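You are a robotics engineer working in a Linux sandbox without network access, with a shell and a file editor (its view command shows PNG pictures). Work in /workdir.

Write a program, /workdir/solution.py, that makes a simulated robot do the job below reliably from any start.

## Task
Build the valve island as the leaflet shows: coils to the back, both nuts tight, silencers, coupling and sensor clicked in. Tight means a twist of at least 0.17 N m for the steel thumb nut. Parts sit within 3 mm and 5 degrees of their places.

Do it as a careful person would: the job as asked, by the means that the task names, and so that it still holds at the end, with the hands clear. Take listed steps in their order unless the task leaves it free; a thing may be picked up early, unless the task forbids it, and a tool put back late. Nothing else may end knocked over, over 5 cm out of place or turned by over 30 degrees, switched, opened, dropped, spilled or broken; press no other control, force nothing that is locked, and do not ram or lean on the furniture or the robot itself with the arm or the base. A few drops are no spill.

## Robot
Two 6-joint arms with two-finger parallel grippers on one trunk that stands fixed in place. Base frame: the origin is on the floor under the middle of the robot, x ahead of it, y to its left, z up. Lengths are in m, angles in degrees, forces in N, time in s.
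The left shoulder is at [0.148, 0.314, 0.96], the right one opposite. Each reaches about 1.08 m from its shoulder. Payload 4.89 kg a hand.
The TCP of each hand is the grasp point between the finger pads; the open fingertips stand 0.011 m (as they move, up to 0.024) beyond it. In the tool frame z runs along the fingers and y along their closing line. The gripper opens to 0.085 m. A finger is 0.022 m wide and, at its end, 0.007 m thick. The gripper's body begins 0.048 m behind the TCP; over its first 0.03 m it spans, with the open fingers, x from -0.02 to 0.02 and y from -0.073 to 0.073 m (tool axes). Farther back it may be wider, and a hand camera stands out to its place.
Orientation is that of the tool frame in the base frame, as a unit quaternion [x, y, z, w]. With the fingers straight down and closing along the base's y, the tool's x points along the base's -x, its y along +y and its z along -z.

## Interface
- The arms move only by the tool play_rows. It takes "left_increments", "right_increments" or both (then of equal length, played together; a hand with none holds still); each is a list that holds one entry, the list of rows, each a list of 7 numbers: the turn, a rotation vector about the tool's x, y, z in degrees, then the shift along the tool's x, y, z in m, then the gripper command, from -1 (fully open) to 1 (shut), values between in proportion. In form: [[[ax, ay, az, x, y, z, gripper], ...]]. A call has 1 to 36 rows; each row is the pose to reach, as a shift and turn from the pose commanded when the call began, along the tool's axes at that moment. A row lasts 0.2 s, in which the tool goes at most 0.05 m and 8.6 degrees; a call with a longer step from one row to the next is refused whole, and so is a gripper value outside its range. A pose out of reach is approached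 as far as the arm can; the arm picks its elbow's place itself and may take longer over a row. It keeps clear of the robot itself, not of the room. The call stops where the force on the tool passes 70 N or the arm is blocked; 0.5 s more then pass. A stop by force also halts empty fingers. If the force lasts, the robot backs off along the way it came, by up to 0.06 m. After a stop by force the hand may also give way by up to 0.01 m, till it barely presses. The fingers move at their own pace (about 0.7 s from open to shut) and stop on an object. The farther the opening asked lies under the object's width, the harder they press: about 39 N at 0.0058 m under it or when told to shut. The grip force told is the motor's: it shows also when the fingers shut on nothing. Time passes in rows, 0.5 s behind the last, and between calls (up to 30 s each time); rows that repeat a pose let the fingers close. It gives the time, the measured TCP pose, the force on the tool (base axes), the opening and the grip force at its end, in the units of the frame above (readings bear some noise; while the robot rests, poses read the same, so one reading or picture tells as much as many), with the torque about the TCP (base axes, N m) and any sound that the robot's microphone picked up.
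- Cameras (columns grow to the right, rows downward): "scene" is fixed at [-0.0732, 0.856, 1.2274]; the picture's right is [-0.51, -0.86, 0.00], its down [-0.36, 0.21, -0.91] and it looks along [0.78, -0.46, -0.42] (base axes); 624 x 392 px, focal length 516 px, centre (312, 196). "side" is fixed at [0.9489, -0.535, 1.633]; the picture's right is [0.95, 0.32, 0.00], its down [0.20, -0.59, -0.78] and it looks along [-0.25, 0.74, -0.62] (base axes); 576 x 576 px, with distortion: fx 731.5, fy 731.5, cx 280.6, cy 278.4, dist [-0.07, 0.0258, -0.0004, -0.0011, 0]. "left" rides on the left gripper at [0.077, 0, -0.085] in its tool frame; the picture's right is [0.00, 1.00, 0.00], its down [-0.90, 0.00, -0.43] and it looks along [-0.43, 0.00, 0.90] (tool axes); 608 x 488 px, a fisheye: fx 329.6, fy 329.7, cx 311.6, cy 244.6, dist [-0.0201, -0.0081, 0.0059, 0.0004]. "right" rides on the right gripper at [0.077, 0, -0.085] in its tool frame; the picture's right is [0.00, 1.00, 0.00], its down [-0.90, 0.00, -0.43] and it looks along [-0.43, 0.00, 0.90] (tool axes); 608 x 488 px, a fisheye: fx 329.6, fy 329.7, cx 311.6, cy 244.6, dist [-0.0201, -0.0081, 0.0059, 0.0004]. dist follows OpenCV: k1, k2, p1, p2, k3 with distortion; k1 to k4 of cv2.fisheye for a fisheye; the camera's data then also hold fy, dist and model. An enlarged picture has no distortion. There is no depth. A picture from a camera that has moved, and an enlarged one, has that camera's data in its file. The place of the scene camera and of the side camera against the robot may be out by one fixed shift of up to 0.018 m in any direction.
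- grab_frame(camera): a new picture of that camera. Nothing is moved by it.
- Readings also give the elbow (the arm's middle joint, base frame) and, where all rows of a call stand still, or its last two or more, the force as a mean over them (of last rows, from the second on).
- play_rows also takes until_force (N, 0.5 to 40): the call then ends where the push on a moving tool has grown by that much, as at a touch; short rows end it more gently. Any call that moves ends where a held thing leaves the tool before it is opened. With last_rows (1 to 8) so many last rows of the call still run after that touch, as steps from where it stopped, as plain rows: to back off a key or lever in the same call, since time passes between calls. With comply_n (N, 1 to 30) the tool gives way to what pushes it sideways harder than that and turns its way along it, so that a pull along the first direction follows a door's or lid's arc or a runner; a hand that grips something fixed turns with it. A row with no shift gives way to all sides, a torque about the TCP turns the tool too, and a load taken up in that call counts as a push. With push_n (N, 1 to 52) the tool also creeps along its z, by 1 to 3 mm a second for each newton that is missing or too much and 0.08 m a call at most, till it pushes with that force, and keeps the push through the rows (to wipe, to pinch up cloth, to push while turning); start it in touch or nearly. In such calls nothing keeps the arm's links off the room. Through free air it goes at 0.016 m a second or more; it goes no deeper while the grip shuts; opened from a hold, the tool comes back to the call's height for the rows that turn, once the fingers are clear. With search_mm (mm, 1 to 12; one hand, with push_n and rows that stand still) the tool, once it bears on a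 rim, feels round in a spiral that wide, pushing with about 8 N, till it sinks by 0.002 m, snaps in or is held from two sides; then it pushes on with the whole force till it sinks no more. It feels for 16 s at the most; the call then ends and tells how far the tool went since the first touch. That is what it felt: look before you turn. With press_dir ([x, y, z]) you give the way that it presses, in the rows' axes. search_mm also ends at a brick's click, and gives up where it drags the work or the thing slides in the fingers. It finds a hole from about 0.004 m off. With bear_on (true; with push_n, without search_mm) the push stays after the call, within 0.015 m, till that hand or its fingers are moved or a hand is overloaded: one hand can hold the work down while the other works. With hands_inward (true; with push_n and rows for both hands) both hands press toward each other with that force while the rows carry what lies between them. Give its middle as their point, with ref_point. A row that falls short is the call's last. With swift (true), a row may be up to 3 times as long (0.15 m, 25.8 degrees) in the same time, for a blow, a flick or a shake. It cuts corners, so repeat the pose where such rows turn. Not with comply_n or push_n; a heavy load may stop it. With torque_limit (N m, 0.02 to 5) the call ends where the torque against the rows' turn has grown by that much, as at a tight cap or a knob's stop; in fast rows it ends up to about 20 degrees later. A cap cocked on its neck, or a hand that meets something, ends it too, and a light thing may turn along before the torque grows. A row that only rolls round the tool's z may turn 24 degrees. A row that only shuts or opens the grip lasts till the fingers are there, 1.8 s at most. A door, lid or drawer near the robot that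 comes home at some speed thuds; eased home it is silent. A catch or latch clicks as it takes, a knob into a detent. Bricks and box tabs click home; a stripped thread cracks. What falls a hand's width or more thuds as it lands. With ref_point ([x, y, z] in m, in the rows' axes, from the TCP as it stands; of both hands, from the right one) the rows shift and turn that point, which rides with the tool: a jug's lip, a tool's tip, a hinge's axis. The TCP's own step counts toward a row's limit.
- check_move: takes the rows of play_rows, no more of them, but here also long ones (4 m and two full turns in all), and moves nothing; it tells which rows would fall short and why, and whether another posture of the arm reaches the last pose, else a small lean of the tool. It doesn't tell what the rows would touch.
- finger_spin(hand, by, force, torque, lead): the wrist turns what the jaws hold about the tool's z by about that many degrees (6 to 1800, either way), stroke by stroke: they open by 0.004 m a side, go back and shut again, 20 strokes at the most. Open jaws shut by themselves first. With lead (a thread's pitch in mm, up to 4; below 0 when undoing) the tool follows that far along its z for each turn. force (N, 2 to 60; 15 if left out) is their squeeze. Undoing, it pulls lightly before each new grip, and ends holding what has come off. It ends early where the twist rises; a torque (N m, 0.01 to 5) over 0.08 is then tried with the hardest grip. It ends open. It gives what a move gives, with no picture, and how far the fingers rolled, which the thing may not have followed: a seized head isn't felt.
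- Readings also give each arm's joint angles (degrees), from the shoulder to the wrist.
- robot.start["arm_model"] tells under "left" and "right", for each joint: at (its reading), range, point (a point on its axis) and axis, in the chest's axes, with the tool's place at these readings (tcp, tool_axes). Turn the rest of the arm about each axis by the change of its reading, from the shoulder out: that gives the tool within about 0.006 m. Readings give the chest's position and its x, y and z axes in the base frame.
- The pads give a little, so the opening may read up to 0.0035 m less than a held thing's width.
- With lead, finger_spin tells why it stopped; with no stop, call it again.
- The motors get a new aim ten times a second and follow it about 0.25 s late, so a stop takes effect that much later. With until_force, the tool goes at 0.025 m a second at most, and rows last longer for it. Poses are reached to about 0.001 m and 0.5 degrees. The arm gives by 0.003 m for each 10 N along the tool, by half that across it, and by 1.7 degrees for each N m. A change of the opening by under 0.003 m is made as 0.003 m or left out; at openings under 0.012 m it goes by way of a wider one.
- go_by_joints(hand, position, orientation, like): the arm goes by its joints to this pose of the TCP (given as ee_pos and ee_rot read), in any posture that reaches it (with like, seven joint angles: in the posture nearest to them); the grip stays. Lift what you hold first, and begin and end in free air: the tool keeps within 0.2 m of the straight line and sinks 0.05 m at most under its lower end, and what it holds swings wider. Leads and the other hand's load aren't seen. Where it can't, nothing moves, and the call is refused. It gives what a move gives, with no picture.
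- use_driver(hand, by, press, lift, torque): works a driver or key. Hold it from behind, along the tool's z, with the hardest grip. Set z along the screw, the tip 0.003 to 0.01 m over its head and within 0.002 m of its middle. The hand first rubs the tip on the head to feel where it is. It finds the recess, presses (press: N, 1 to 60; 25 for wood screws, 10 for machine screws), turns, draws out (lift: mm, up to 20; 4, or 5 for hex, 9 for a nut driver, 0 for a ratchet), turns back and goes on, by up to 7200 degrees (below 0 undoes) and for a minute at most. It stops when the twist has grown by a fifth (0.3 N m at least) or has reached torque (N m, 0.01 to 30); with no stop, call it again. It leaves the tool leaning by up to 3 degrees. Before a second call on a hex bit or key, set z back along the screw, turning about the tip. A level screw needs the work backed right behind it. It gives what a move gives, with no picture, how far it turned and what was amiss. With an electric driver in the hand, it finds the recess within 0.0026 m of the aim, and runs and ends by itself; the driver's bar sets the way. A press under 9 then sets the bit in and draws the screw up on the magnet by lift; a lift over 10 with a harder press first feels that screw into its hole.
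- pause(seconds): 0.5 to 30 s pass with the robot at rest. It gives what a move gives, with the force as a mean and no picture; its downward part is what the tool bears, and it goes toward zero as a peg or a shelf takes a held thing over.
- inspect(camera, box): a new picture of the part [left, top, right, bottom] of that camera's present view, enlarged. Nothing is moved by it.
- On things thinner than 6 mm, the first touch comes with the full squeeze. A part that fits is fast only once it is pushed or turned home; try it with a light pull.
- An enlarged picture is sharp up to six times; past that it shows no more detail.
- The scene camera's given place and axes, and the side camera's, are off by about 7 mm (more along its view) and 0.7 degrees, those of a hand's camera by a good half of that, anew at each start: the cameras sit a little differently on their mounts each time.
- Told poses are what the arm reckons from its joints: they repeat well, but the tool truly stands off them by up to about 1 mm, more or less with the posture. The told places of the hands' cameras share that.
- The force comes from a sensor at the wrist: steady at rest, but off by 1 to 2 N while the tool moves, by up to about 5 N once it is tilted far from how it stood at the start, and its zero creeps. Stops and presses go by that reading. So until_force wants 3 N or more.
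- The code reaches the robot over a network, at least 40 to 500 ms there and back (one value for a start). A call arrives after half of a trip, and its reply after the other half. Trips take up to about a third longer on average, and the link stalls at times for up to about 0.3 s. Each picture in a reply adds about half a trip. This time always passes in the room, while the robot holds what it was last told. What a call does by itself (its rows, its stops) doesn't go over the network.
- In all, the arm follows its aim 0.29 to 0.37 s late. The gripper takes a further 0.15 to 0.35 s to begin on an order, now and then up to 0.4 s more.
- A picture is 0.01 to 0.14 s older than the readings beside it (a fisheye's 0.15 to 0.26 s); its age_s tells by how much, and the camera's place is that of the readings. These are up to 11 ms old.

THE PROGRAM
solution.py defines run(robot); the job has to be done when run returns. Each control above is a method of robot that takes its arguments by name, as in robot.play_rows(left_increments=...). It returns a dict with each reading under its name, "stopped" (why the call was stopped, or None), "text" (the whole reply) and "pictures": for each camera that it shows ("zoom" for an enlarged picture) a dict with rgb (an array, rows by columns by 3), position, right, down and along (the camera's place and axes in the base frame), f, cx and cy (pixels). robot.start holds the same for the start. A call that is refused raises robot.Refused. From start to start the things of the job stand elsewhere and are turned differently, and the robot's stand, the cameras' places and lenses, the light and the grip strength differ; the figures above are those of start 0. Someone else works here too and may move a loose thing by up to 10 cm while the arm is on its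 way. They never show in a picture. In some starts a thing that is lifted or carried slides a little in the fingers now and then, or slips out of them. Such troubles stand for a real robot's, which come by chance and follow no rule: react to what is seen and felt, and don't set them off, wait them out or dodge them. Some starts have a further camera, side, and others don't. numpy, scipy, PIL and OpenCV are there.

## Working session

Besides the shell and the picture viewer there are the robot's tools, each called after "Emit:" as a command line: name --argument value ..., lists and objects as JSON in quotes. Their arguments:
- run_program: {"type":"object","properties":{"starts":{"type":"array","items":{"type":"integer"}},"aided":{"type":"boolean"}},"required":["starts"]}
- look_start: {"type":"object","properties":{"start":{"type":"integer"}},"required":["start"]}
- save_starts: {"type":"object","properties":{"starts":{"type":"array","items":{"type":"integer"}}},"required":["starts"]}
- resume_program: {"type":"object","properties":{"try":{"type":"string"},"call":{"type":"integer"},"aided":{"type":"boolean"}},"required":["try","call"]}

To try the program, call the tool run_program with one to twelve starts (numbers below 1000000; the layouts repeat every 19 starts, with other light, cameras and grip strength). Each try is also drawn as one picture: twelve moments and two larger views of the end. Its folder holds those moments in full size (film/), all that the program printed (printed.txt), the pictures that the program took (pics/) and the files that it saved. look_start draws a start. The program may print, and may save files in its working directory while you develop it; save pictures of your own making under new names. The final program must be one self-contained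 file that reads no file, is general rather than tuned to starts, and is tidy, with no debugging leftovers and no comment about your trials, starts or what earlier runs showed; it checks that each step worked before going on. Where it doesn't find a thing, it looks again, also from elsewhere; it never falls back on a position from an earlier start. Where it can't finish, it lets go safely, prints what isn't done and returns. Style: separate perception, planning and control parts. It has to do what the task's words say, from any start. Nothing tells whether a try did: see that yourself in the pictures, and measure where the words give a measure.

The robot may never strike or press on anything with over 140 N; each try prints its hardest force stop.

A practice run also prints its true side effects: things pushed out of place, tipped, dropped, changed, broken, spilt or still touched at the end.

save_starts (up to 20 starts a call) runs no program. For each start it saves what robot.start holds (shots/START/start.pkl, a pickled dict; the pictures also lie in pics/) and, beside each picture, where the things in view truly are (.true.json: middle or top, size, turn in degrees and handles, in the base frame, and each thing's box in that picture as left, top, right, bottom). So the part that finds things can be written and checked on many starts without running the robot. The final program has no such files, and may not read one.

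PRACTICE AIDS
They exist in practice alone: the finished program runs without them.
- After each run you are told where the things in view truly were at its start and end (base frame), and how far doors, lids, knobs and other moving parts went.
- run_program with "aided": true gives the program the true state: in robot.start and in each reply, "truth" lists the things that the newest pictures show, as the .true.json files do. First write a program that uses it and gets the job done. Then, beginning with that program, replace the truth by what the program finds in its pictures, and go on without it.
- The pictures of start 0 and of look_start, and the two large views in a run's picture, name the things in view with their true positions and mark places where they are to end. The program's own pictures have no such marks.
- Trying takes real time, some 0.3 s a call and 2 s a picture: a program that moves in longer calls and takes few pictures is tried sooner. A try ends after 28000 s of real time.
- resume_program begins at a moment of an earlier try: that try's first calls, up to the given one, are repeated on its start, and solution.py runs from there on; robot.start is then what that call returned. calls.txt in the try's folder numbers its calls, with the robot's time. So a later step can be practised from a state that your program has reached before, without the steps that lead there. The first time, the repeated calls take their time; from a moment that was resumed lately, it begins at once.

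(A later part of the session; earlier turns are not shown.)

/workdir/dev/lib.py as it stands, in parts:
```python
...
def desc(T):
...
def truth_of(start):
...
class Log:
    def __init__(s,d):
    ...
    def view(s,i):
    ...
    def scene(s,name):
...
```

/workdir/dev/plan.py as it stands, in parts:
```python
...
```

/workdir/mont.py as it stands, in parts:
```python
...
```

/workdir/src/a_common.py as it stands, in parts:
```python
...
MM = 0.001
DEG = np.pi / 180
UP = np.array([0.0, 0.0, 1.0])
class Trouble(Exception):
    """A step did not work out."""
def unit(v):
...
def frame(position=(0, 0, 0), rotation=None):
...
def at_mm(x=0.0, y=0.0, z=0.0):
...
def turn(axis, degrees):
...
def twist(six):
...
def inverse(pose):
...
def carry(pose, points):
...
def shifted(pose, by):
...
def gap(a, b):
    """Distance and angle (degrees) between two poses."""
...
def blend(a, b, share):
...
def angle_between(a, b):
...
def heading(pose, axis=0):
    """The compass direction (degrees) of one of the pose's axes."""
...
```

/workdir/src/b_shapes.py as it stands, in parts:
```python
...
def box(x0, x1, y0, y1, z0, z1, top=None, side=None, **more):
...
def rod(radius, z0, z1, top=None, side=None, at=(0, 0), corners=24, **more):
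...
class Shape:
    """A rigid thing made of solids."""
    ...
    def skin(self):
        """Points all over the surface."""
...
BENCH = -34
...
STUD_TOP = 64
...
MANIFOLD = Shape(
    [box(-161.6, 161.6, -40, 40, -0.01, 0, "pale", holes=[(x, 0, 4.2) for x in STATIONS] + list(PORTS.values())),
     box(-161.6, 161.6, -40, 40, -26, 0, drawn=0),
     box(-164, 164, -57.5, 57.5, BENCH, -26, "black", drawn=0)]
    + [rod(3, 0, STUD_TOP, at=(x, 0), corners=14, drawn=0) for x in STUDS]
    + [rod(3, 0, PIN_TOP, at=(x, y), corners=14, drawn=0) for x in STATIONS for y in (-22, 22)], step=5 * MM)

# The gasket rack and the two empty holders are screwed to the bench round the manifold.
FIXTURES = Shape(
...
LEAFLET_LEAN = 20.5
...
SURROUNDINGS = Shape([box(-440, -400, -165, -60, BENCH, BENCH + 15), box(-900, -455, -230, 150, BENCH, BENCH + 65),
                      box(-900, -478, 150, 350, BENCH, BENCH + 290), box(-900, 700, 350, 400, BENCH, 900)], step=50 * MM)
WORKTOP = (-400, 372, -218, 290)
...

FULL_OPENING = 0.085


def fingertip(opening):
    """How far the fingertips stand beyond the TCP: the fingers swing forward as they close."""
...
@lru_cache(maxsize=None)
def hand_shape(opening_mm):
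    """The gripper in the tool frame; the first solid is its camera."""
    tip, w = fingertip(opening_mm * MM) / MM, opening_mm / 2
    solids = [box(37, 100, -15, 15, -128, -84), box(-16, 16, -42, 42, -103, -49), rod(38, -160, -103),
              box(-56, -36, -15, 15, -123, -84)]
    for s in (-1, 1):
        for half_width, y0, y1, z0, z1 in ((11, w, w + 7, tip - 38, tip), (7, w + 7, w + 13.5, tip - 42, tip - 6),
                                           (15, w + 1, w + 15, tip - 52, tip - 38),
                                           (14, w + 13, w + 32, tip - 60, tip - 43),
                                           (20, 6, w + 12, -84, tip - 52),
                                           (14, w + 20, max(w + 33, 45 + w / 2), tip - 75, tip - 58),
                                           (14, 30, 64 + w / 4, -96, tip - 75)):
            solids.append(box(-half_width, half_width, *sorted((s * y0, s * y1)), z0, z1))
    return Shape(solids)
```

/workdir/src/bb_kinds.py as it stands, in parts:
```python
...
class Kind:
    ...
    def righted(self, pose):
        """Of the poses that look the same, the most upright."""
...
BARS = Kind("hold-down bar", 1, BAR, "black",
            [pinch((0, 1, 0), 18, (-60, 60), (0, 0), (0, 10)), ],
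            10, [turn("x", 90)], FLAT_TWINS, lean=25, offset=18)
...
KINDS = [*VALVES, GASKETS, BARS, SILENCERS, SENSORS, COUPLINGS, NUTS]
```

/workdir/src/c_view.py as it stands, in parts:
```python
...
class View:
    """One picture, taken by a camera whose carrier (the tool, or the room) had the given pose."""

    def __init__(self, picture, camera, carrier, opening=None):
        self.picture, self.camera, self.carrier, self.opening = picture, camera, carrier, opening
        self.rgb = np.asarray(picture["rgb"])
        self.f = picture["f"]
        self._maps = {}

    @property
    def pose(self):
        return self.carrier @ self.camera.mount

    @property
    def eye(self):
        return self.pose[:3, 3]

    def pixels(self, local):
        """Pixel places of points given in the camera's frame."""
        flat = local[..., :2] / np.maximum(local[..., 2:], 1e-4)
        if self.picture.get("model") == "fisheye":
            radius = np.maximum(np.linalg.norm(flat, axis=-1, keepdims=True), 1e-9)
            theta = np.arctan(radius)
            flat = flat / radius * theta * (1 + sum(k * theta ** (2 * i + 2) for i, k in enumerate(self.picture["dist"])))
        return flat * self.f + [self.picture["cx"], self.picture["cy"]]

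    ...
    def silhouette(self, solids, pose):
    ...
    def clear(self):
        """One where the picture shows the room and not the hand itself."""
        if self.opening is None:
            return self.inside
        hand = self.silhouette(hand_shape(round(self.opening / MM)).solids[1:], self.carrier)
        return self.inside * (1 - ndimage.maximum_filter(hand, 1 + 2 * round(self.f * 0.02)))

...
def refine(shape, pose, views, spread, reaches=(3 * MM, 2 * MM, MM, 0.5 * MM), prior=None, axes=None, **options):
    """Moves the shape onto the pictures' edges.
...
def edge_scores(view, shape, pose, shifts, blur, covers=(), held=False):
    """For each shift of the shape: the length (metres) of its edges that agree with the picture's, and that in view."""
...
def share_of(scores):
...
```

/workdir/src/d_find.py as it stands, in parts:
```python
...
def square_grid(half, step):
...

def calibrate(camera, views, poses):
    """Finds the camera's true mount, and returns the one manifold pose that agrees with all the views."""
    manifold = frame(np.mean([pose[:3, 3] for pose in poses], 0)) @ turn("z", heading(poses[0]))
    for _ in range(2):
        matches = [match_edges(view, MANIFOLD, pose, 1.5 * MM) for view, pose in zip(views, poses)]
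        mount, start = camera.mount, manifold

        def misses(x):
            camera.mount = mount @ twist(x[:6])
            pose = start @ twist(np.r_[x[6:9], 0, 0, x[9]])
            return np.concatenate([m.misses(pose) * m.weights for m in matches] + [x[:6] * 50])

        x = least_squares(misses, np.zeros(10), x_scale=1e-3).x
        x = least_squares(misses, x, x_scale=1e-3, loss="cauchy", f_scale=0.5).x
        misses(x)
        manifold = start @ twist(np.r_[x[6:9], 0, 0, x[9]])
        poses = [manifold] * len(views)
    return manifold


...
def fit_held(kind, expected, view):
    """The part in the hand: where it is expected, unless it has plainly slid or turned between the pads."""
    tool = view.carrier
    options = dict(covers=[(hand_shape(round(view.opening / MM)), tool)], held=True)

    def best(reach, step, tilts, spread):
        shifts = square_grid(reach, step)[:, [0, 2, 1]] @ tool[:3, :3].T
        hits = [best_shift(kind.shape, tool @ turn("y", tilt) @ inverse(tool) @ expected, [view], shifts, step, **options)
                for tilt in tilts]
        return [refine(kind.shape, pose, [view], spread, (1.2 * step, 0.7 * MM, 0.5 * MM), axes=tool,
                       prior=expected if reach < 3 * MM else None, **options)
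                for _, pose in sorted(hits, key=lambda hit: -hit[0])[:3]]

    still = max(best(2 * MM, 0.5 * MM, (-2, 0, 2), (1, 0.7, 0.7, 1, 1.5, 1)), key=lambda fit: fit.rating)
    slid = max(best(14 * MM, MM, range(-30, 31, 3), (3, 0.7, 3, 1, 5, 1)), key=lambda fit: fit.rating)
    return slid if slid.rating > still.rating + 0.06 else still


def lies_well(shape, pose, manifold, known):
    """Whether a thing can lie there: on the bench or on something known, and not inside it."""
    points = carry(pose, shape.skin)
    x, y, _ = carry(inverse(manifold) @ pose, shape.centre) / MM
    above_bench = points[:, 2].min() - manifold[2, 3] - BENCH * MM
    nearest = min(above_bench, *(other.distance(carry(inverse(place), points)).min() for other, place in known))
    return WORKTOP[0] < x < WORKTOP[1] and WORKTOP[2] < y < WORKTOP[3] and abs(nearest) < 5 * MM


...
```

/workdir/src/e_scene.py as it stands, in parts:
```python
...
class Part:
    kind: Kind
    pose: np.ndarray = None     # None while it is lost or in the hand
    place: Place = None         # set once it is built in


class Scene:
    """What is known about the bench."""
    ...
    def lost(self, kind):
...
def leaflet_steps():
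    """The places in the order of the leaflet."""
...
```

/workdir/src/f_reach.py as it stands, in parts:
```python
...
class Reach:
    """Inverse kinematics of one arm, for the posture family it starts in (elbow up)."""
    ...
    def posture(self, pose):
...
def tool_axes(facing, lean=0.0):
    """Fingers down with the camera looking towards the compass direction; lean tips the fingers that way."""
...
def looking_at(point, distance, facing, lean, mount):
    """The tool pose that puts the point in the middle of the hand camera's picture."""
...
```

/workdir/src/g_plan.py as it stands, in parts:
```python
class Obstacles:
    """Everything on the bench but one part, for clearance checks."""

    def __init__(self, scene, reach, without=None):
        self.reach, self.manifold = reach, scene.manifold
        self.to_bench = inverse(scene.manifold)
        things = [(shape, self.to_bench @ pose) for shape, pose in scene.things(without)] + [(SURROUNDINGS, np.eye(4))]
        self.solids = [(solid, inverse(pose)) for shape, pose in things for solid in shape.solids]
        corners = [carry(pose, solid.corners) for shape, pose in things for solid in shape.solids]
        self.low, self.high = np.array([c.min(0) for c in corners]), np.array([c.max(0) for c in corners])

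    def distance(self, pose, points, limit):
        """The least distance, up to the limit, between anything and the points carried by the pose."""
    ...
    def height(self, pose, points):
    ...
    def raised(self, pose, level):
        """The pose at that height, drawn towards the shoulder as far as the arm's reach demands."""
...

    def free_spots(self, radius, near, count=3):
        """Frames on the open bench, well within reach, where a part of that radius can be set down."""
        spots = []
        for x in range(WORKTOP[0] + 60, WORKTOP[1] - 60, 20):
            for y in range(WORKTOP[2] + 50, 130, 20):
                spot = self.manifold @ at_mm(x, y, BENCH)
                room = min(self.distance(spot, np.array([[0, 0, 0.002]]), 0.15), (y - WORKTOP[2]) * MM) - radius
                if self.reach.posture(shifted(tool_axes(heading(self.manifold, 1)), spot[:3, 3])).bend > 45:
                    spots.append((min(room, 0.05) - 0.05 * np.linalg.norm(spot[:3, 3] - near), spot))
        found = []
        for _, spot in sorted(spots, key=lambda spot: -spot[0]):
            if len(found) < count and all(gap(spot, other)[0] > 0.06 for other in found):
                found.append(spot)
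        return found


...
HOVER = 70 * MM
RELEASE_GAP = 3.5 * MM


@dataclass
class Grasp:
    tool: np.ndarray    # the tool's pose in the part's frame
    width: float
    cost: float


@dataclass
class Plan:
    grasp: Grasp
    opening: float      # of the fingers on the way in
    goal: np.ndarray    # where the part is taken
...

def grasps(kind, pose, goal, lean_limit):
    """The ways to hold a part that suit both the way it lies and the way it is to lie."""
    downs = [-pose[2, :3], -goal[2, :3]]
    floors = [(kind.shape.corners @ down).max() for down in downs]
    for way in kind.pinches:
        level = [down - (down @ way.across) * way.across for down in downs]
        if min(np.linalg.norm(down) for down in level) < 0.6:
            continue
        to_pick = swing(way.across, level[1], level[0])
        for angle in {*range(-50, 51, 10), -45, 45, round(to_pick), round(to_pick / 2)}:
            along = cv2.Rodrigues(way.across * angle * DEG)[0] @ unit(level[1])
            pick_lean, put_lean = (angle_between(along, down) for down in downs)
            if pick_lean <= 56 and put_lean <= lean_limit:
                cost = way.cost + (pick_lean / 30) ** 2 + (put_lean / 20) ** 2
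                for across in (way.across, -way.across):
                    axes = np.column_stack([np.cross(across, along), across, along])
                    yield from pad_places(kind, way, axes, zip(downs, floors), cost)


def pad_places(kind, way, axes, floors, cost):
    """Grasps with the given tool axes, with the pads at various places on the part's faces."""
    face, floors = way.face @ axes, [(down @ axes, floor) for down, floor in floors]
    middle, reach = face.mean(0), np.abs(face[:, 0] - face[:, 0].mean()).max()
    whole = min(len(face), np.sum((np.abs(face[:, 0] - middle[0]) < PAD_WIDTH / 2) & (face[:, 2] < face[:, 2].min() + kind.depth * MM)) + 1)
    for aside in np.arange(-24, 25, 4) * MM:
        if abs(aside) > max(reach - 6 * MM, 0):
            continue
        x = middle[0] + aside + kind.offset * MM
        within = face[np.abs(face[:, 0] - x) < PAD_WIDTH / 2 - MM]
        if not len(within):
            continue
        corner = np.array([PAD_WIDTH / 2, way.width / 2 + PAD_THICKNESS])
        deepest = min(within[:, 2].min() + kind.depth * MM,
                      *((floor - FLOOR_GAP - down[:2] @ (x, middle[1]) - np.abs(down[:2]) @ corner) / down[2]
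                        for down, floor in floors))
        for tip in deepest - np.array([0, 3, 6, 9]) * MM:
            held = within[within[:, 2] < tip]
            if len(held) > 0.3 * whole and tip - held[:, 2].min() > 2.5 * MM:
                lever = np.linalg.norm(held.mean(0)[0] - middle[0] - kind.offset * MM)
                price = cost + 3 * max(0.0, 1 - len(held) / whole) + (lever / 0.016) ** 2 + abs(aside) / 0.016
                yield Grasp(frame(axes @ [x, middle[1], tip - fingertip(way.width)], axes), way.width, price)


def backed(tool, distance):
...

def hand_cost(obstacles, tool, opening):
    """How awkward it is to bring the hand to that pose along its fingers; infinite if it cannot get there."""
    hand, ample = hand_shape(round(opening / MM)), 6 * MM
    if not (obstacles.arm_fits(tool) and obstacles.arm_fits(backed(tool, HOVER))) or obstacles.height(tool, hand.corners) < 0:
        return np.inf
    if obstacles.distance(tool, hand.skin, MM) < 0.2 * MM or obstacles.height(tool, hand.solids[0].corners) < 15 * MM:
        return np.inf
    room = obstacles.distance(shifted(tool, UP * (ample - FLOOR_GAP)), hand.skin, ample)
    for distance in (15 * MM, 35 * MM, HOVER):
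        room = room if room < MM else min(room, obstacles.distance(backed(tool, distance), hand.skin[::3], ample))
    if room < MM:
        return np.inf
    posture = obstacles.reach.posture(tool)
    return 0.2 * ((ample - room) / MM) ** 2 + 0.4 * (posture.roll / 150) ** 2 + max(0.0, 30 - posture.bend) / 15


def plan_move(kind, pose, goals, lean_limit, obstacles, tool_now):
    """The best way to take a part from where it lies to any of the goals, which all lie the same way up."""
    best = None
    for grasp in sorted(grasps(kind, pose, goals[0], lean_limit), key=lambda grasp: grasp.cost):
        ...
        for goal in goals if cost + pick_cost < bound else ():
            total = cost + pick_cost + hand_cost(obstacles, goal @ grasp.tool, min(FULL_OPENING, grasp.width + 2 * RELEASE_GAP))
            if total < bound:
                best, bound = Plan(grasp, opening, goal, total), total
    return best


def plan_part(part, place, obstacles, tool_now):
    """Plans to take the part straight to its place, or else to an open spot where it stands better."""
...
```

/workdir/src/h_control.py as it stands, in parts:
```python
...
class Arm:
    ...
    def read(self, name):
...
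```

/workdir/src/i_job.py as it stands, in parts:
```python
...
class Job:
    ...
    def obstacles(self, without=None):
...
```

```bash
cd /workdir && for d in 192 193 195 197 198 200 201 202 203; do python3 dev/plan.py runs/008_start$d | awk -v d=$d 'NR>1{ if ($0 ~ /cannot|STAGE/ ) print d%19, $0; else {match($0,/cost [0-9.]+/); c=substr($0,RSTART+5,RLENGTH-5); if (c+0>3.5) print d%19,$0} }' | cut -c1-130; done; python3 - <<'E'
exec(open('/workdir/dev/lib.py').read())
for s in range(19):
    T=truth_of(s); M=frame([.6138,.4376,.754] if s in(4,5,7) else [.6845,.5083,.754])@turn('z',-45)
    o=''
    for t in T:
        if t['name'] in('hold down bar','leaflet','supply coupling'): o+=f"{t['name'][:6]} {np.round(carry(inverse(M),t['centre'])*1000)} {t['yaw']+45:.0f} t{t.get('tilt')} | "
    print(s,o)
E
```

```text
2    hold-down bar   7.5s cost 8.4/8.1 w18 o30 lean 40/40 tip [-46.01   0.    13.16] face -135 STAGE
2    right nut       0.4s cost 8.6/8.0 w24 o36 lean 46/40 tip [ 0.01  0.04 10.04] face -60 STAGE
5    hold-down bar   2.6s cost 4.4/3.7 w18 o30 lean 20/20 tip [35.99  0.    4.46] face 180 
5    left nut        0.9s cost 1.6/1.4 w24 o36 lean 20/20 tip [-1.01  1.74  4.46] face -150 STAGE
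7     front silencer the hand cannot get at the silencer 7.068507432937622
7    hold-down bar   8.2s cost 7.8/7.1 w18 o30 lean 40/40 tip [-38.95   0.    10.97] face -135 STAGE
8    hold-down bar   1.7s cost 4.9/1.6 w18 o25 lean 20/20 tip [-21.01   0.    10.1 ] face -180 
10    yellow valve    1.2s cost 8.5/8.1 w21 o33 lean 38/50 tip [ 0.   -1.92  8.49] face -135 STAGE
10    hold-down bar   7.3s cost 7.7/6.7 w18 o30 lean 30/30 tip [-44.57   0.     6.2 ] face -135 STAGE
10    right nut       0.8s cost 0.4/0.4 w24 o36 lean 10/10 tip [0.   1.06 4.  ] face -135 STAGE
13    hold-down bar   2.6s cost 8.0/4.7 w18 o25 lean 10/10 tip [43.27  0.    8.52] face 180 
0 hold d [-55. 113. -29.] 4 t0 | supply [ 17. -83. -15.] 183 t0 | 
1 hold d [ -4.  85. -29.] -5 t0 | supply [-289.  -63.  -15.] -77 t0 | 
2 hold d [-25.  91. -29.] 5 t0 | supply [-372.   21.  -15.] 168 t0 | 
3 hold d [ -0. 110. -29.] 0 t0 | supply [-214. -187.  -15.] -58 t0 | 
4 hold d [  8. 123. -29.] -1 t0 | supply [-173. -137.  -15.] -58 t0 | 
5 hold d [ 32.  99. -29.] 187 t0 | supply [-196.  -40.  -15.] 191 t0 | leafle [-81. 227. 109.] 1 t0 | 
6 hold d [-64.  98. -29.] 1 t0 | supply [-297.    8.  -24.] 174 t92 | 
7 hold d [ 27.  90. -29.] -2 t0 | supply [-173.   41.  -15.] 188 t0 | leafle [-52. 220. 109.] 2 t0 | 
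8 hold d [-85. -80. -29.] -5 t0 | supply [-202.   19.  -15.] 22 t0 | 
9 hold d [  1. 109. -29.] 0 t0 | supply [39. 57. -7.] -4 t0 | 
10 hold d [-35.  91. -29.] 7 t0 | supply [-181. -191.  -15.] 10 t0 | 
11 hold d [ -4. 105. -29.] -2 t0 | supply [-214.   16.  -15.] 24 t0 | 
12 hold d [-63.  82. -29.] -4 t0 | supply [-360.  -68.  -15.] 24 t0 | 
13 hold d [-11.  91. -29.] 190 t0 | supply [-276.  152.  -15.] -112 t0 | 
14 hold d [ -6.  69. -29.] 181 t0 | supply [-204.  -56.  -15.] 80 t0 | 
15 hold d [-33.  87. -29.] 170 t0 | supply [-161. -169.  -15.] 12 t0 | 
16 hold d [ 19.  95. -29.] 4 t0 | supply [-287.  166.  -15.] 22 t0 | 
17 hold d [-44.  90. -29.] -3 t0 | supply [-263.  243.  -15.] 70 t0 | 
18 hold d [ -7.  97. -29.] 11 t0 | supply [ -1. -82. -15.] 175 t0 | 
```

```bash
cd /workdir && cat > dev/t11.py <<'E'
exec(open('/workdir/dev/lib.py').read())
for d in sorted(glob.glob('runs/00[78]_*/det.pkl'),key=lambda d:int(d.split('start')[1].split('/')[0])%19):
    M,L,P=pickle.load(open(d,'rb')); B=[p for n,p in P if 'bar' in n][0]
    e=carry(inverse(L@turn('x',LEAFLET_LEAN))@B,[[-122,0,0],[0,0,0],[122,0,0]]*np.array(MM))*1000
    print(int(d.split('start')[1].split('/')[0])%19,'leaf',desc(inverse(M)@L),'bar-to-leaflet x',e[:,0].round(),'y',e[:,1].round(),'ybar',carry(inverse(M)@B,[[-.122,0,0],[.122,0,0]])[:,1].round(3))
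E
python3 dev/t11.py; python3 mont.py tmp/m.jpg 3 600 0 shots/{4,9,7}/pics/*scene.png; ls shots/4/pics runs/007_start4/pics | head -50
```

```text
0 leaf [-12.82 152.41 -32.19] yaw -0.36 tilt 20.72 bar-to-leaflet x [-164.  -42.   80.] y [-48. -40. -31.] ybar [0.1  0.12]
1 leaf [-30.75 153.66 -33.29] yaw -1.85 tilt 20.65 bar-to-leaflet x [151.  29. -93.] y [-73. -67. -61.] ybar [0.08 0.1 ]
2 leaf [-18.64 150.82 -31.26] yaw 1.35 tilt 20.96 bar-to-leaflet x [-130.   -8.  113.] y [-69. -60. -51.] ybar [0.08 0.1 ]
3 leaf [-52.36 150.88 -31.86] yaw 1.89 tilt 20.90 bar-to-leaflet x [-70.  52. 174.] y [-38. -42. -46.] ybar [0.11 0.11]
4 leaf [ 24.35 154.05 -33.41] yaw 0.72 tilt 20.63 bar-to-leaflet x [ 105.  -17. -139.] y [-34. -31. -28.] ybar [0.12 0.12]
5 leaf [-81.2  156.44 -33.15] yaw 0.30 tilt 20.58 bar-to-leaflet x [ -7. 114. 235.] y [-71. -57. -43.] ybar [0.09 0.12]
6 leaf [  3.45 159.2  -32.25] yaw 1.18 tilt 20.75 bar-to-leaflet x [-191.  -69.   53.] y [-60. -60. -59.] ybar [0.1 0.1]
7 leaf [-48.22 148.96 -30.97] yaw 2.24 tilt 20.98 bar-to-leaflet x [196.  74. -48.] y [-70. -61. -52.] ybar [0.09 0.1 ]
8 leaf [ -0.95 125.85 -31.78] yaw 1.34 tilt 20.85 bar-to-leaflet x [  32.  -89. -211.] y [-218. -203. -189.] ybar [-0.09 -0.07]
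9 leaf [ 47.44 146.27 -32.84] yaw -2.42 tilt 20.76 bar-to-leaflet x [-167.  -45.   76.] y [-43. -38. -33.] ybar [0.11 0.11]
10 leaf [-44.26 149.93 -32.15] yaw 3.29 tilt 20.89 bar-to-leaflet x [-115.    6.  128.] y [-69. -60. -51.] ybar [0.07 0.11]
11 leaf [-48.48 146.85 -32.08] yaw 3.24 tilt 20.91 bar-to-leaflet x [164.  42. -79.] y [-55. -44. -32.] ybar [0.1  0.11]
12 leaf [-19.34 152.02 -31.98] yaw 2.97 tilt 20.80 bar-to-leaflet x [  73.  -48. -169.] y [-82. -67. -53.] ybar [0.07 0.09]
13 leaf [  0.65 153.53 -32.29] yaw 0.07 tilt 20.79 bar-to-leaflet x [-132.  -12.  108.] y [-83. -62. -40.] ybar [0.07 0.11]
runs/007_start4/pics:
000_left.json
000_left.png
000_right.json
000_right.png
000_scene.json
000_scene.png
000_side.json
000_side.png
004_zoom.json
004_zoom.png
006_zoom.json
006_zoom.png
009_zoom.json
009_zoom.png
011_zoom.json
011_zoom.png
014_zoom.json
014_zoom.png
016_left.json
016_left.png
019_left.json
019_left.png
021_left.json
021_left.png
024_left.json
024_left.png
026_left.json
026_left.png
029_left.json
029_left.png

shots/4/pics:
000_left.json
000_left.png
000_left.true.json
000_right.json
000_right.png
000_right.true.json
000_scene.json
000_scene.png
000_scene.true.json
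000_side.json
000_side.png
000_side.true.json
```

```bash
cd /workdir && python3 - <<'E'
p='src/b_shapes.py'; s=open(p).read()
s=s.replace('''# The gasket rack and the two empty holders''','''ISLAND = box(-162, 162, -40, 50, BENCH, STUD_TOP)
RACK = (-19.5, -140, BENCH + 14)

# The gasket rack and the two empty holders''')
s=s.replace('''def hand_shape(opening_mm):
    """The gripper in the tool frame; the first solid is its camera."""
    tip, w = fingertip(opening_mm * MM) / MM, opening_mm / 2
    solids = [box(37, 100, -15, 15, -128, -84), box(-16, 16, -42, 42, -103, -49), rod(38, -160, -103),
              box(-56, -36, -15, 15, -123, -84)]
''','''def hand_shape(opening_mm, with_camera=True):
    """The gripper in the tool frame."""
    tip, w = fingertip(opening_mm * MM) / MM, opening_mm / 2
    solids = [box(-16, 16, -42, 42, -103, -49), rod(38, -160, -103), box(-56, -36, -15, 15, -123, -84)]
''').replace('''    return Shape(solids)
''','''    return Shape(solids + [HAND_CAMERA] * with_camera)
''').replace('''FULL_OPENING = 0.085
''','''FULL_OPENING = 0.085
HAND_CAMERA = box(37, 100, -15, 15, -128, -84)
''')
open(p,'w').write(s)

p='src/c_view.py'; s=open(p).read()
s=s.replace('''        hand = self.silhouette(hand_shape(round(self.opening / MM)).solids[1:], self.carrier)
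''','''        hand = self.silhouette(self.hand.solids, self.carrier)
''').replace('''    def pixels(self, local):''','''    @property
    def hand(self):
        return hand_shape(round(self.opening / MM), with_camera=False)

    def pixels(self, local):''')
open(p,'w').write(s)

p='src/d_find.py'; s=open(p).read()
s=s.replace("covers=[(hand_shape(round(view.opening / MM)), tool)]","covers=[(view.hand, tool)]")
s=s.replace('''def lies_well(''','''def with_hexagon(kind, pose, views, covers):
    """The pose of a fitting, turned about its axis as its hexagon is."""
    def merit(turned):
        return share_of(edge_scores(view, kind.detailed, turned, np.zeros((1, 3)), 0.3 * MM, covers) for view in views)[0]

    return max((pose @ turn("z", angle) for angle in range(-30, 30, 2)), key=merit)


def lies_well(''')
s=s.replace('''def calibrate(''','''def manifold_nearby(view, manifold, covers=()):
    """The manifold as a close picture shows it, with the small errors of the arm's posture and of the camera."""
    shifts = square_grid(2.5 * MM, 0.5 * MM)
    merit = share_of([edge_scores(view, MANIFOLD, manifold, shifts, 0.7 * MM, covers)])
    start = shifted(manifold, shifts[np.argmax(merit - 0.03 * np.sum(shifts ** 2, 1) / MM ** 2)])
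    return refine(MANIFOLD, start, [view], (0.7, 0.7, 0.4, 0.1, 0.1, 0.2), (MM, 0.7 * MM, 0.5 * MM), manifold, covers=covers)


def calibrate(''')
open(p,'w').write(s)

p='src/g_plan.py'; s=open(p).read()
s=s.replace('''    def __init__(self, scene, reach, without=None):
        self.reach, self.manifold = reach, scene.manifold
        self.to_bench = inverse(scene.manifold)
        things = [(shape, self.to_bench @ pose) for shape, pose in scene.things(without)] + [(SURROUNDINGS, np.eye(4))]
''','''    def __init__(self, scene, reach, without=None, filled=()):
        """filled are places to be taken as if their parts were already there."""
        self.reach, self.manifold = reach, scene.manifold
        self.to_bench = inverse(scene.manifold)
        things = [(shape, self.to_bench @ pose) for shape, pose in scene.things(without)]
        things += [(SURROUNDINGS, np.eye(4)), *((place.kind.shape, place.pose) for place in filled)]
''')
a=s.index("    def free_spots("); b=s.index("# ====",a)
s=s[:a]+'''    def way_out(self, tool, points):
        """Where to take the hand from close quarters: straight up, or back along its fingers."""
        def least_room(goal):
            return min(self.room(blend(tool, goal, share), points, 3 * MM) for share in (0.15, 0.3, 0.6, 1))

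        return max((self.raised(tool, tool[2, 3] + HOVER), backed(tool, HOVER)), key=least_room)

    def viewpoints(self, point, distance, count, mount, points):
        """Tool poses with room for the hand, from which the camera sees the point from very different sides."""
        poses = [looking_at(point, distance + more, heading(self.manifold, 1) + facing, lean, mount)
                 for more in (0, 0.06) for lean in (-20, 0, 15, 35) for facing in range(-180, 180, 45)]
        poses = [pose for pose in poses if self.room(pose, points, 15 * MM) >= 15 * MM and self.height(pose, points) > HOVER]
        sights = np.array([unit((pose @ mount)[:3, 3] - point) for pose in poses]).reshape(-1, 3)
        chosen = []
        for _ in range(min(count, len(poses))):
            apart = np.min([np.linalg.norm(sights - sights[i], axis=1) for i in chosen], 0) if chosen else 0
            chosen.append(np.argmax(apart + 2 * sights[:, 2]))
        return sorted((poses[i] for i in chosen), key=lambda pose: self.reach.posture(pose).roll)

    def side_view(self, hover, points):
        """A pose beside the hover, from which the camera sees the same spot from another direction."""
        steps = ((-95, 0, -15), (0, 70, -15), (0, -70, -15), (-70, 50, -40), (-70, -50, -40), (60, 0, -30), (0, 0, -60))
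        poses = (hover @ at_mm(*step) for step in steps)
        return next((p for p in poses if self.room(p, points, 15 * MM) >= 15 * MM and self.height(p, points) > 0.06), hover)

    def resting_places(self, kind, rest, near):
        """Poses for a part that is set down: roomy, well within reach, and away from the island and the bench's edge."""
        spots = [(x, y, BENCH) for x in range(WORKTOP[0], WORKTOP[1], 20) for y in range(WORKTOP[2], 100, 20)]
        spots += [np.add(RACK, (x, y, 0)) for x in range(-40, 41, 20) for y in (-8, 0, 8) if kind is BARS]
        probes, rated = kind.shape.skin[::len(kind.shape.skin) // 60], []
        for spot in spots:
            base = at_mm(*spot)
            if self.reach.posture(shifted(tool_axes(0), (self.manifold @ base)[:3, 3])).bend < 50:
                continue
            for yaw in (0,) if spot[2] > BENCH or kind.shape.is_round else (0, 45, 90, 135):
                local = base @ turn("z", yaw) @ rest
                points = carry(local, probes)
                room = self.distance(self.manifold @ at_mm(z=10) @ local, probes, 45 * MM)
                inside = (points[:, 1].min() - WORKTOP[2] * MM, WORKTOP[1] * MM - points[:, 0].max())
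                if room > 9.5 * MM and min(inside) > 45 * MM and ISLAND.distance(points).min() > 70 * MM:
                    rated.append((room - 0.05 * np.linalg.norm(carry(self.manifold, base[:3, 3]) - near), self.manifold @ local))
        found = []
        for _, pose in sorted(rated, key=lambda entry: -entry[0]):
            if len(found) < 4 and all(gap(pose, other)[0] > 0.04 for other in found):
                found.append(pose)
        spins = range(0, 360, 45 if kind.shape.is_round else 180)
        return [frame(pose[:3, 3]) @ turn("z", spin) @ frame(-pose[:3, 3]) @ pose for pose in found for spin in spins]


'''+s[b:]
s=s.replace("obstacles.height(tool, hand.solids[0].corners)","obstacles.height(tool, HAND_CAMERA.corners)")
s=s.replace("for tip in deepest - np.array([0, 3, 6, 9]) * MM:","for tip in deepest - np.array([0, 1, 3, 6, 9]) * MM:")
a=s.index("@dataclass\nclass Plan"); b=s.index("def grasps(")
s=s[:a]+'''@dataclass
class Plan:
    tool: np.ndarray    # where the hand takes hold
    grasp: Grasp
    opening: float      # of the fingers on the way in
    goal: np.ndarray    # where the part is taken
    cost: float
    final: bool = True  # False if it is only set down there, to be taken anew


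'''+s[b:]
s=s.replace("Plan(grasp, opening, goal, total)","Plan(tool, grasp, opening, goal, total)")
s=s.replace("hand_cost(obstacles, goal @ grasp.tool, min(FULL_OPENING, grasp.width + 2 * RELEASE_GAP))","hand_cost(obstacles, goal @ grasp.tool, loosened(grasp.width))")
s=s.replace('''def hand_cost(''','''def loosened(width):
    return min(FULL_OPENING, width + 2 * RELEASE_GAP)


def hand_cost(''')
a=s.index("def plan_part(")
s=s[:a]+'''def plan_direct(part, place, obstacles, tool_now):
    goals = [obstacles.manifold @ place.pose @ twin for twin in part.kind.symmetries if twin[2, 2] > 0]
    return plan_move(part.kind, part.pose, goals, part.kind.lean, obstacles, tool_now)


def canted(kind, pose, angle):
    """The part rolled up on one of its long lower edges, as pads that come down askew will hold it."""
    centre, axis = carry(pose, kind.shape.centre), pose[:3, :3] @ unit(np.ptp(kind.shape.ends, axis=0))
    rolled = frame(centre) @ twist(np.r_[0, 0, 0, axis * angle * DEG]) @ frame(-centre) @ pose
    lowest = [carry(p, kind.shape.corners)[:, 2].min() for p in (pose, rolled)]
    return shifted(rolled, UP * (lowest[0] - lowest[1]))


def plan_aside(part, obstacles, tool_now):
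    """Plans to set the part down in an open spot, as nearly upright as one grasp can turn it."""
    kind = part.kind
    for rest in sorted(kind.rests, key=lambda rest: -rest[2, 2]):
        if rest[2, 2] < part.pose[2, 2] - 0.3:
            break
        goals, plans = obstacles.resting_places(kind, rest, part.pose[:3, 3]), []
        for angle in (0, 7, -7, 12, -12) if goals and kind is BARS else (0,) if goals else ():
            plan = plan_move(kind, canted(kind, part.pose, angle), goals, 56, obstacles, tool_now)
            if plan:
                plan.final, plan.cost = False, plan.cost + ASIDE_COST + abs(angle) / 6
                plans.append(plan)
                if plan.cost < ASIDE_COST + 2:
                    break
        if plans:
            return min(plans, key=lambda plan: plan.cost)
    return None


def plan_part(part, place, obstacles, tool_now):
    """Plans to take the part to its place; or aside, if it has no place yet or cannot get there in one grasp."""
    plan = plan_direct(part, place, obstacles, tool_now) if place else None
    if not plan or plan.cost > ASIDE_COST + 1 and not part.set_aside:
        plan = min(filter(None, (plan, plan_aside(part, obstacles, tool_now))), key=lambda plan: plan.cost, default=None)
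    if not plan:
        raise Trouble(f"the hand cannot get at the {part.kind.name}")
    return plan


def crowded_parts(scene, reach, steps, tool_now):
    """The loose parts that would be hard to get at once the steps before theirs are done."""
    for part in scene.parts:
        turn_of_part = max(i for i, place in enumerate(steps) if place.kind is part.kind)
        if part.pose is None or part.place or ISLAND.distance(carry(inverse(scene.manifold) @ part.pose, part.kind.shape.skin)).min() > 0.09:
            continue
        plan = plan_direct(part, steps[turn_of_part], Obstacles(scene, reach, part, steps[:turn_of_part]), tool_now)
        if not plan or plan.cost > CROWDED_COST:
            yield part
'''
s=s.replace("RELEASE_GAP = 3.5 * MM\n","RELEASE_GAP = 3.5 * MM\nASIDE_COST = 9\nCROWDED_COST = 3.5\n")
open(p,'w').write(s)

p='src/e_scene.py'; s=open(p).read()
s=s.replace('''    place: Place = None         # set once it is built in
''','''    place: Place = None         # set once it is built in
    set_aside: bool = False
''')
open(p,'w').write(s)
E
cat > dev/plan.py <<'E'
exec(open('/workdir/dev/lib.py').read())
st=pickle.load(open('shots/0/start.pkl','rb')); reach=Reach(st['arm_model']['left'],frame(st['chest position']))
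def show(name,plan,t0,M):
    a,b=plan.tool,plan.goal@plan.grasp.tool; g=plan.grasp
    if plan.cost>2.5 or not plan.final: print(f"   {name:14} {time.time()-t0:4.1f}s cost {plan.cost:.1f}/{g.cost:.1f} w{g.width*1000:.0f} o{plan.opening*1000:.0f} lean {angle_between(a[:3,2],-UP):.0f}/{angle_between(b[:3,2],-UP):.0f} cant {np.arcsin(a[2,1])/DEG:.0f} tip {carry(g.tool,[0,0,fingertip(g.width)]).round(3)*1000} {'' if plan.final else 'ASIDE '+str((inverse(M)@plan.goal)[:3,3].round(3)*1000)+'%.0f'%heading(inverse(M)@plan.goal)}")
for d in sys.argv[1:]:
    M,L,P=pickle.load(open(d+'/det.pkl','rb')); sc=Scene(M,L)
    for n,p in P:
        k=[k for k in KINDS if k.name==n][0]; sc.lost(k)[0].pose=k.righted(p)
    now=shifted(tool_axes(45),M[:3,3]+[0,0,.15]); print(int(d.split('start')[1])%19); steps=leaflet_steps()
    for i,pl in enumerate(steps):
        if i==4:
            for part in crowded_parts(sc,reach,steps,now):
                t0=time.time()
                try: plan=plan_part(part,None,Obstacles(sc,reach,part),now); show('*'+part.kind.name,plan,t0,M); part.pose=plan.goal; part.set_aside=True
                except Trouble as e: print('   *',e)
        part=[p for p in sc.parts if p.kind is pl.kind and not p.place][0]
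        for _ in range(3):
            t0=time.time()
            try: plan=plan_part(part,pl,Obstacles(sc,reach,part),now)
            except Trouble as e: print('   ',pl.name,e,time.time()-t0); break
            show(pl.name,plan,t0,M); part.pose=plan.goal; part.set_aside=True
            if plan.final: break
        part.pose=M@pl.pose; part.place=pl
E
(python3 dev/plan.py runs/007_start{1,4,6,9} runs/008_start{190,192,193} > tmp/p1.txt 2>&1 &  python3 dev/plan.py runs/008_start{195,197,198,200,201,202,203} > tmp/p2.txt 2>&1; wait); cat tmp/p1.txt tmp/p2.txt
```

```text
1
   *hold-down bar  1.3s cost 9.7/0.4 w18 o30 lean 10/10 cant -0 tip [19.  0.  4.] ASIDE [-360.   22.  -34.]-90
4
   gasket 1        0.8s cost 2.9/2.8 w22 o34 lean 10/10 cant -0 tip [ 0. 16.  3.] 
   *hold-down bar  8.5s cost 10.9/0.4 w18 o30 lean 12/10 cant 7 tip [18.  0.  6.] ASIDE [-360.   82.  -34.]-45
   front silencer  2.2s cost 3.2/1.9 w16 o28 lean 10/10 cant 0 tip [-0.  0. 31.] 
6
   coupling        0.0s cost 9.7/9.5 w19 o31 lean 43/50 cant 2 tip [ 0. -1. 28.] 
9
   gasket 4        0.0s cost 4.1/3.7 w62 o74 lean 35/10 cant 5 tip [-0.  0.  3.] 
   *coupling       0.9s cost 9.2/0.2 w19 o31 lean 0/0 cant -0 tip [ 0.  0. 21.] ASIDE [-260.  -58.  -34.]-0
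   blue valve      2.2s cost 7.2/6.5 w21 o33 lean 31/30 cant -2 tip [ 0. 24. 26.] 
0
2
   *hold-down bar  0.9s cost 9.6/0.3 w18 o30 lean 0/0 cant -0 tip [-18.   0.   1.] ASIDE [-340.  -18.  -34.]90
   right nut       0.5s cost 17.6/8.0 w24 o36 lean 46/40 cant 15 tip [ 0.  0. 10.] ASIDE [260. -38. -34.]45
3
   gasket 4        1.2s cost 2.6/2.1 w22 o34 lean 20/20 cant -0 tip [0. 5. 4.] 
5
   *hold-down bar  0.8s cost 9.6/0.3 w18 o30 lean 0/0 cant 0 tip [-18.   0.   1.] ASIDE [-360.   82.  -34.]90
   yellow valve    3.8s cost 2.9/0.4 w21 o28 lean 10/10 cant -0 tip [ 0. -0. 17.] 
   left nut        1.1s cost 10.6/1.4 w24 o36 lean 20/20 cant -0 tip [-1.  2.  4.] ASIDE [300. -78. -34.]-90
7
   gasket 1        0.8s cost 2.7/2.1 w22 o34 lean 20/20 cant 0 tip [0. 5. 4.] 
   *hold-down bar  1.0s cost 9.6/0.3 w18 o30 lean 0/0 cant -0 tip [18.  0.  1.] ASIDE [-360.   82.  -34.]-90
   *silencer       1.2s cost 10.0/1.0 w16 o28 lean 0/0 cant -0 tip [ 0.  0. 28.] ASIDE [240.  22. -34.]-45
8
   *hold-down bar  1.1s cost 10.6/0.4 w18 o25 lean 10/10 cant -0 tip [-19.   0.   9.] ASIDE [-340.   82.  -34.]45
10
   *yellow valve   4.0s cost 17.5/8.1 w21 o33 lean 38/50 cant 1 tip [ 0. -3.  8.] ASIDE [ 220. -138.   15.]180
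   *hold-down bar  0.8s cost 9.6/0.3 w18 o30 lean 0/0 cant 0 tip [-18.   0.   1.] ASIDE [-360.   82.  -34.]90
   yellow valve    0.1s cost 7.4/6.8 w21 o33 lean 50/40 cant 0 tip [ 0. -7. 25.] 
   right nut       1.0s cost 9.4/0.4 w24 o36 lean 10/10 cant -0 tip [0. 1. 4.] ASIDE [280. -38. -34.]-45
11
12
13
   *hold-down bar  1.2s cost 9.7/0.4 w18 o30 lean 10/10 cant -0 tip [-19.   0.   3.] ASIDE [  21. -132.  -20.]-0
```

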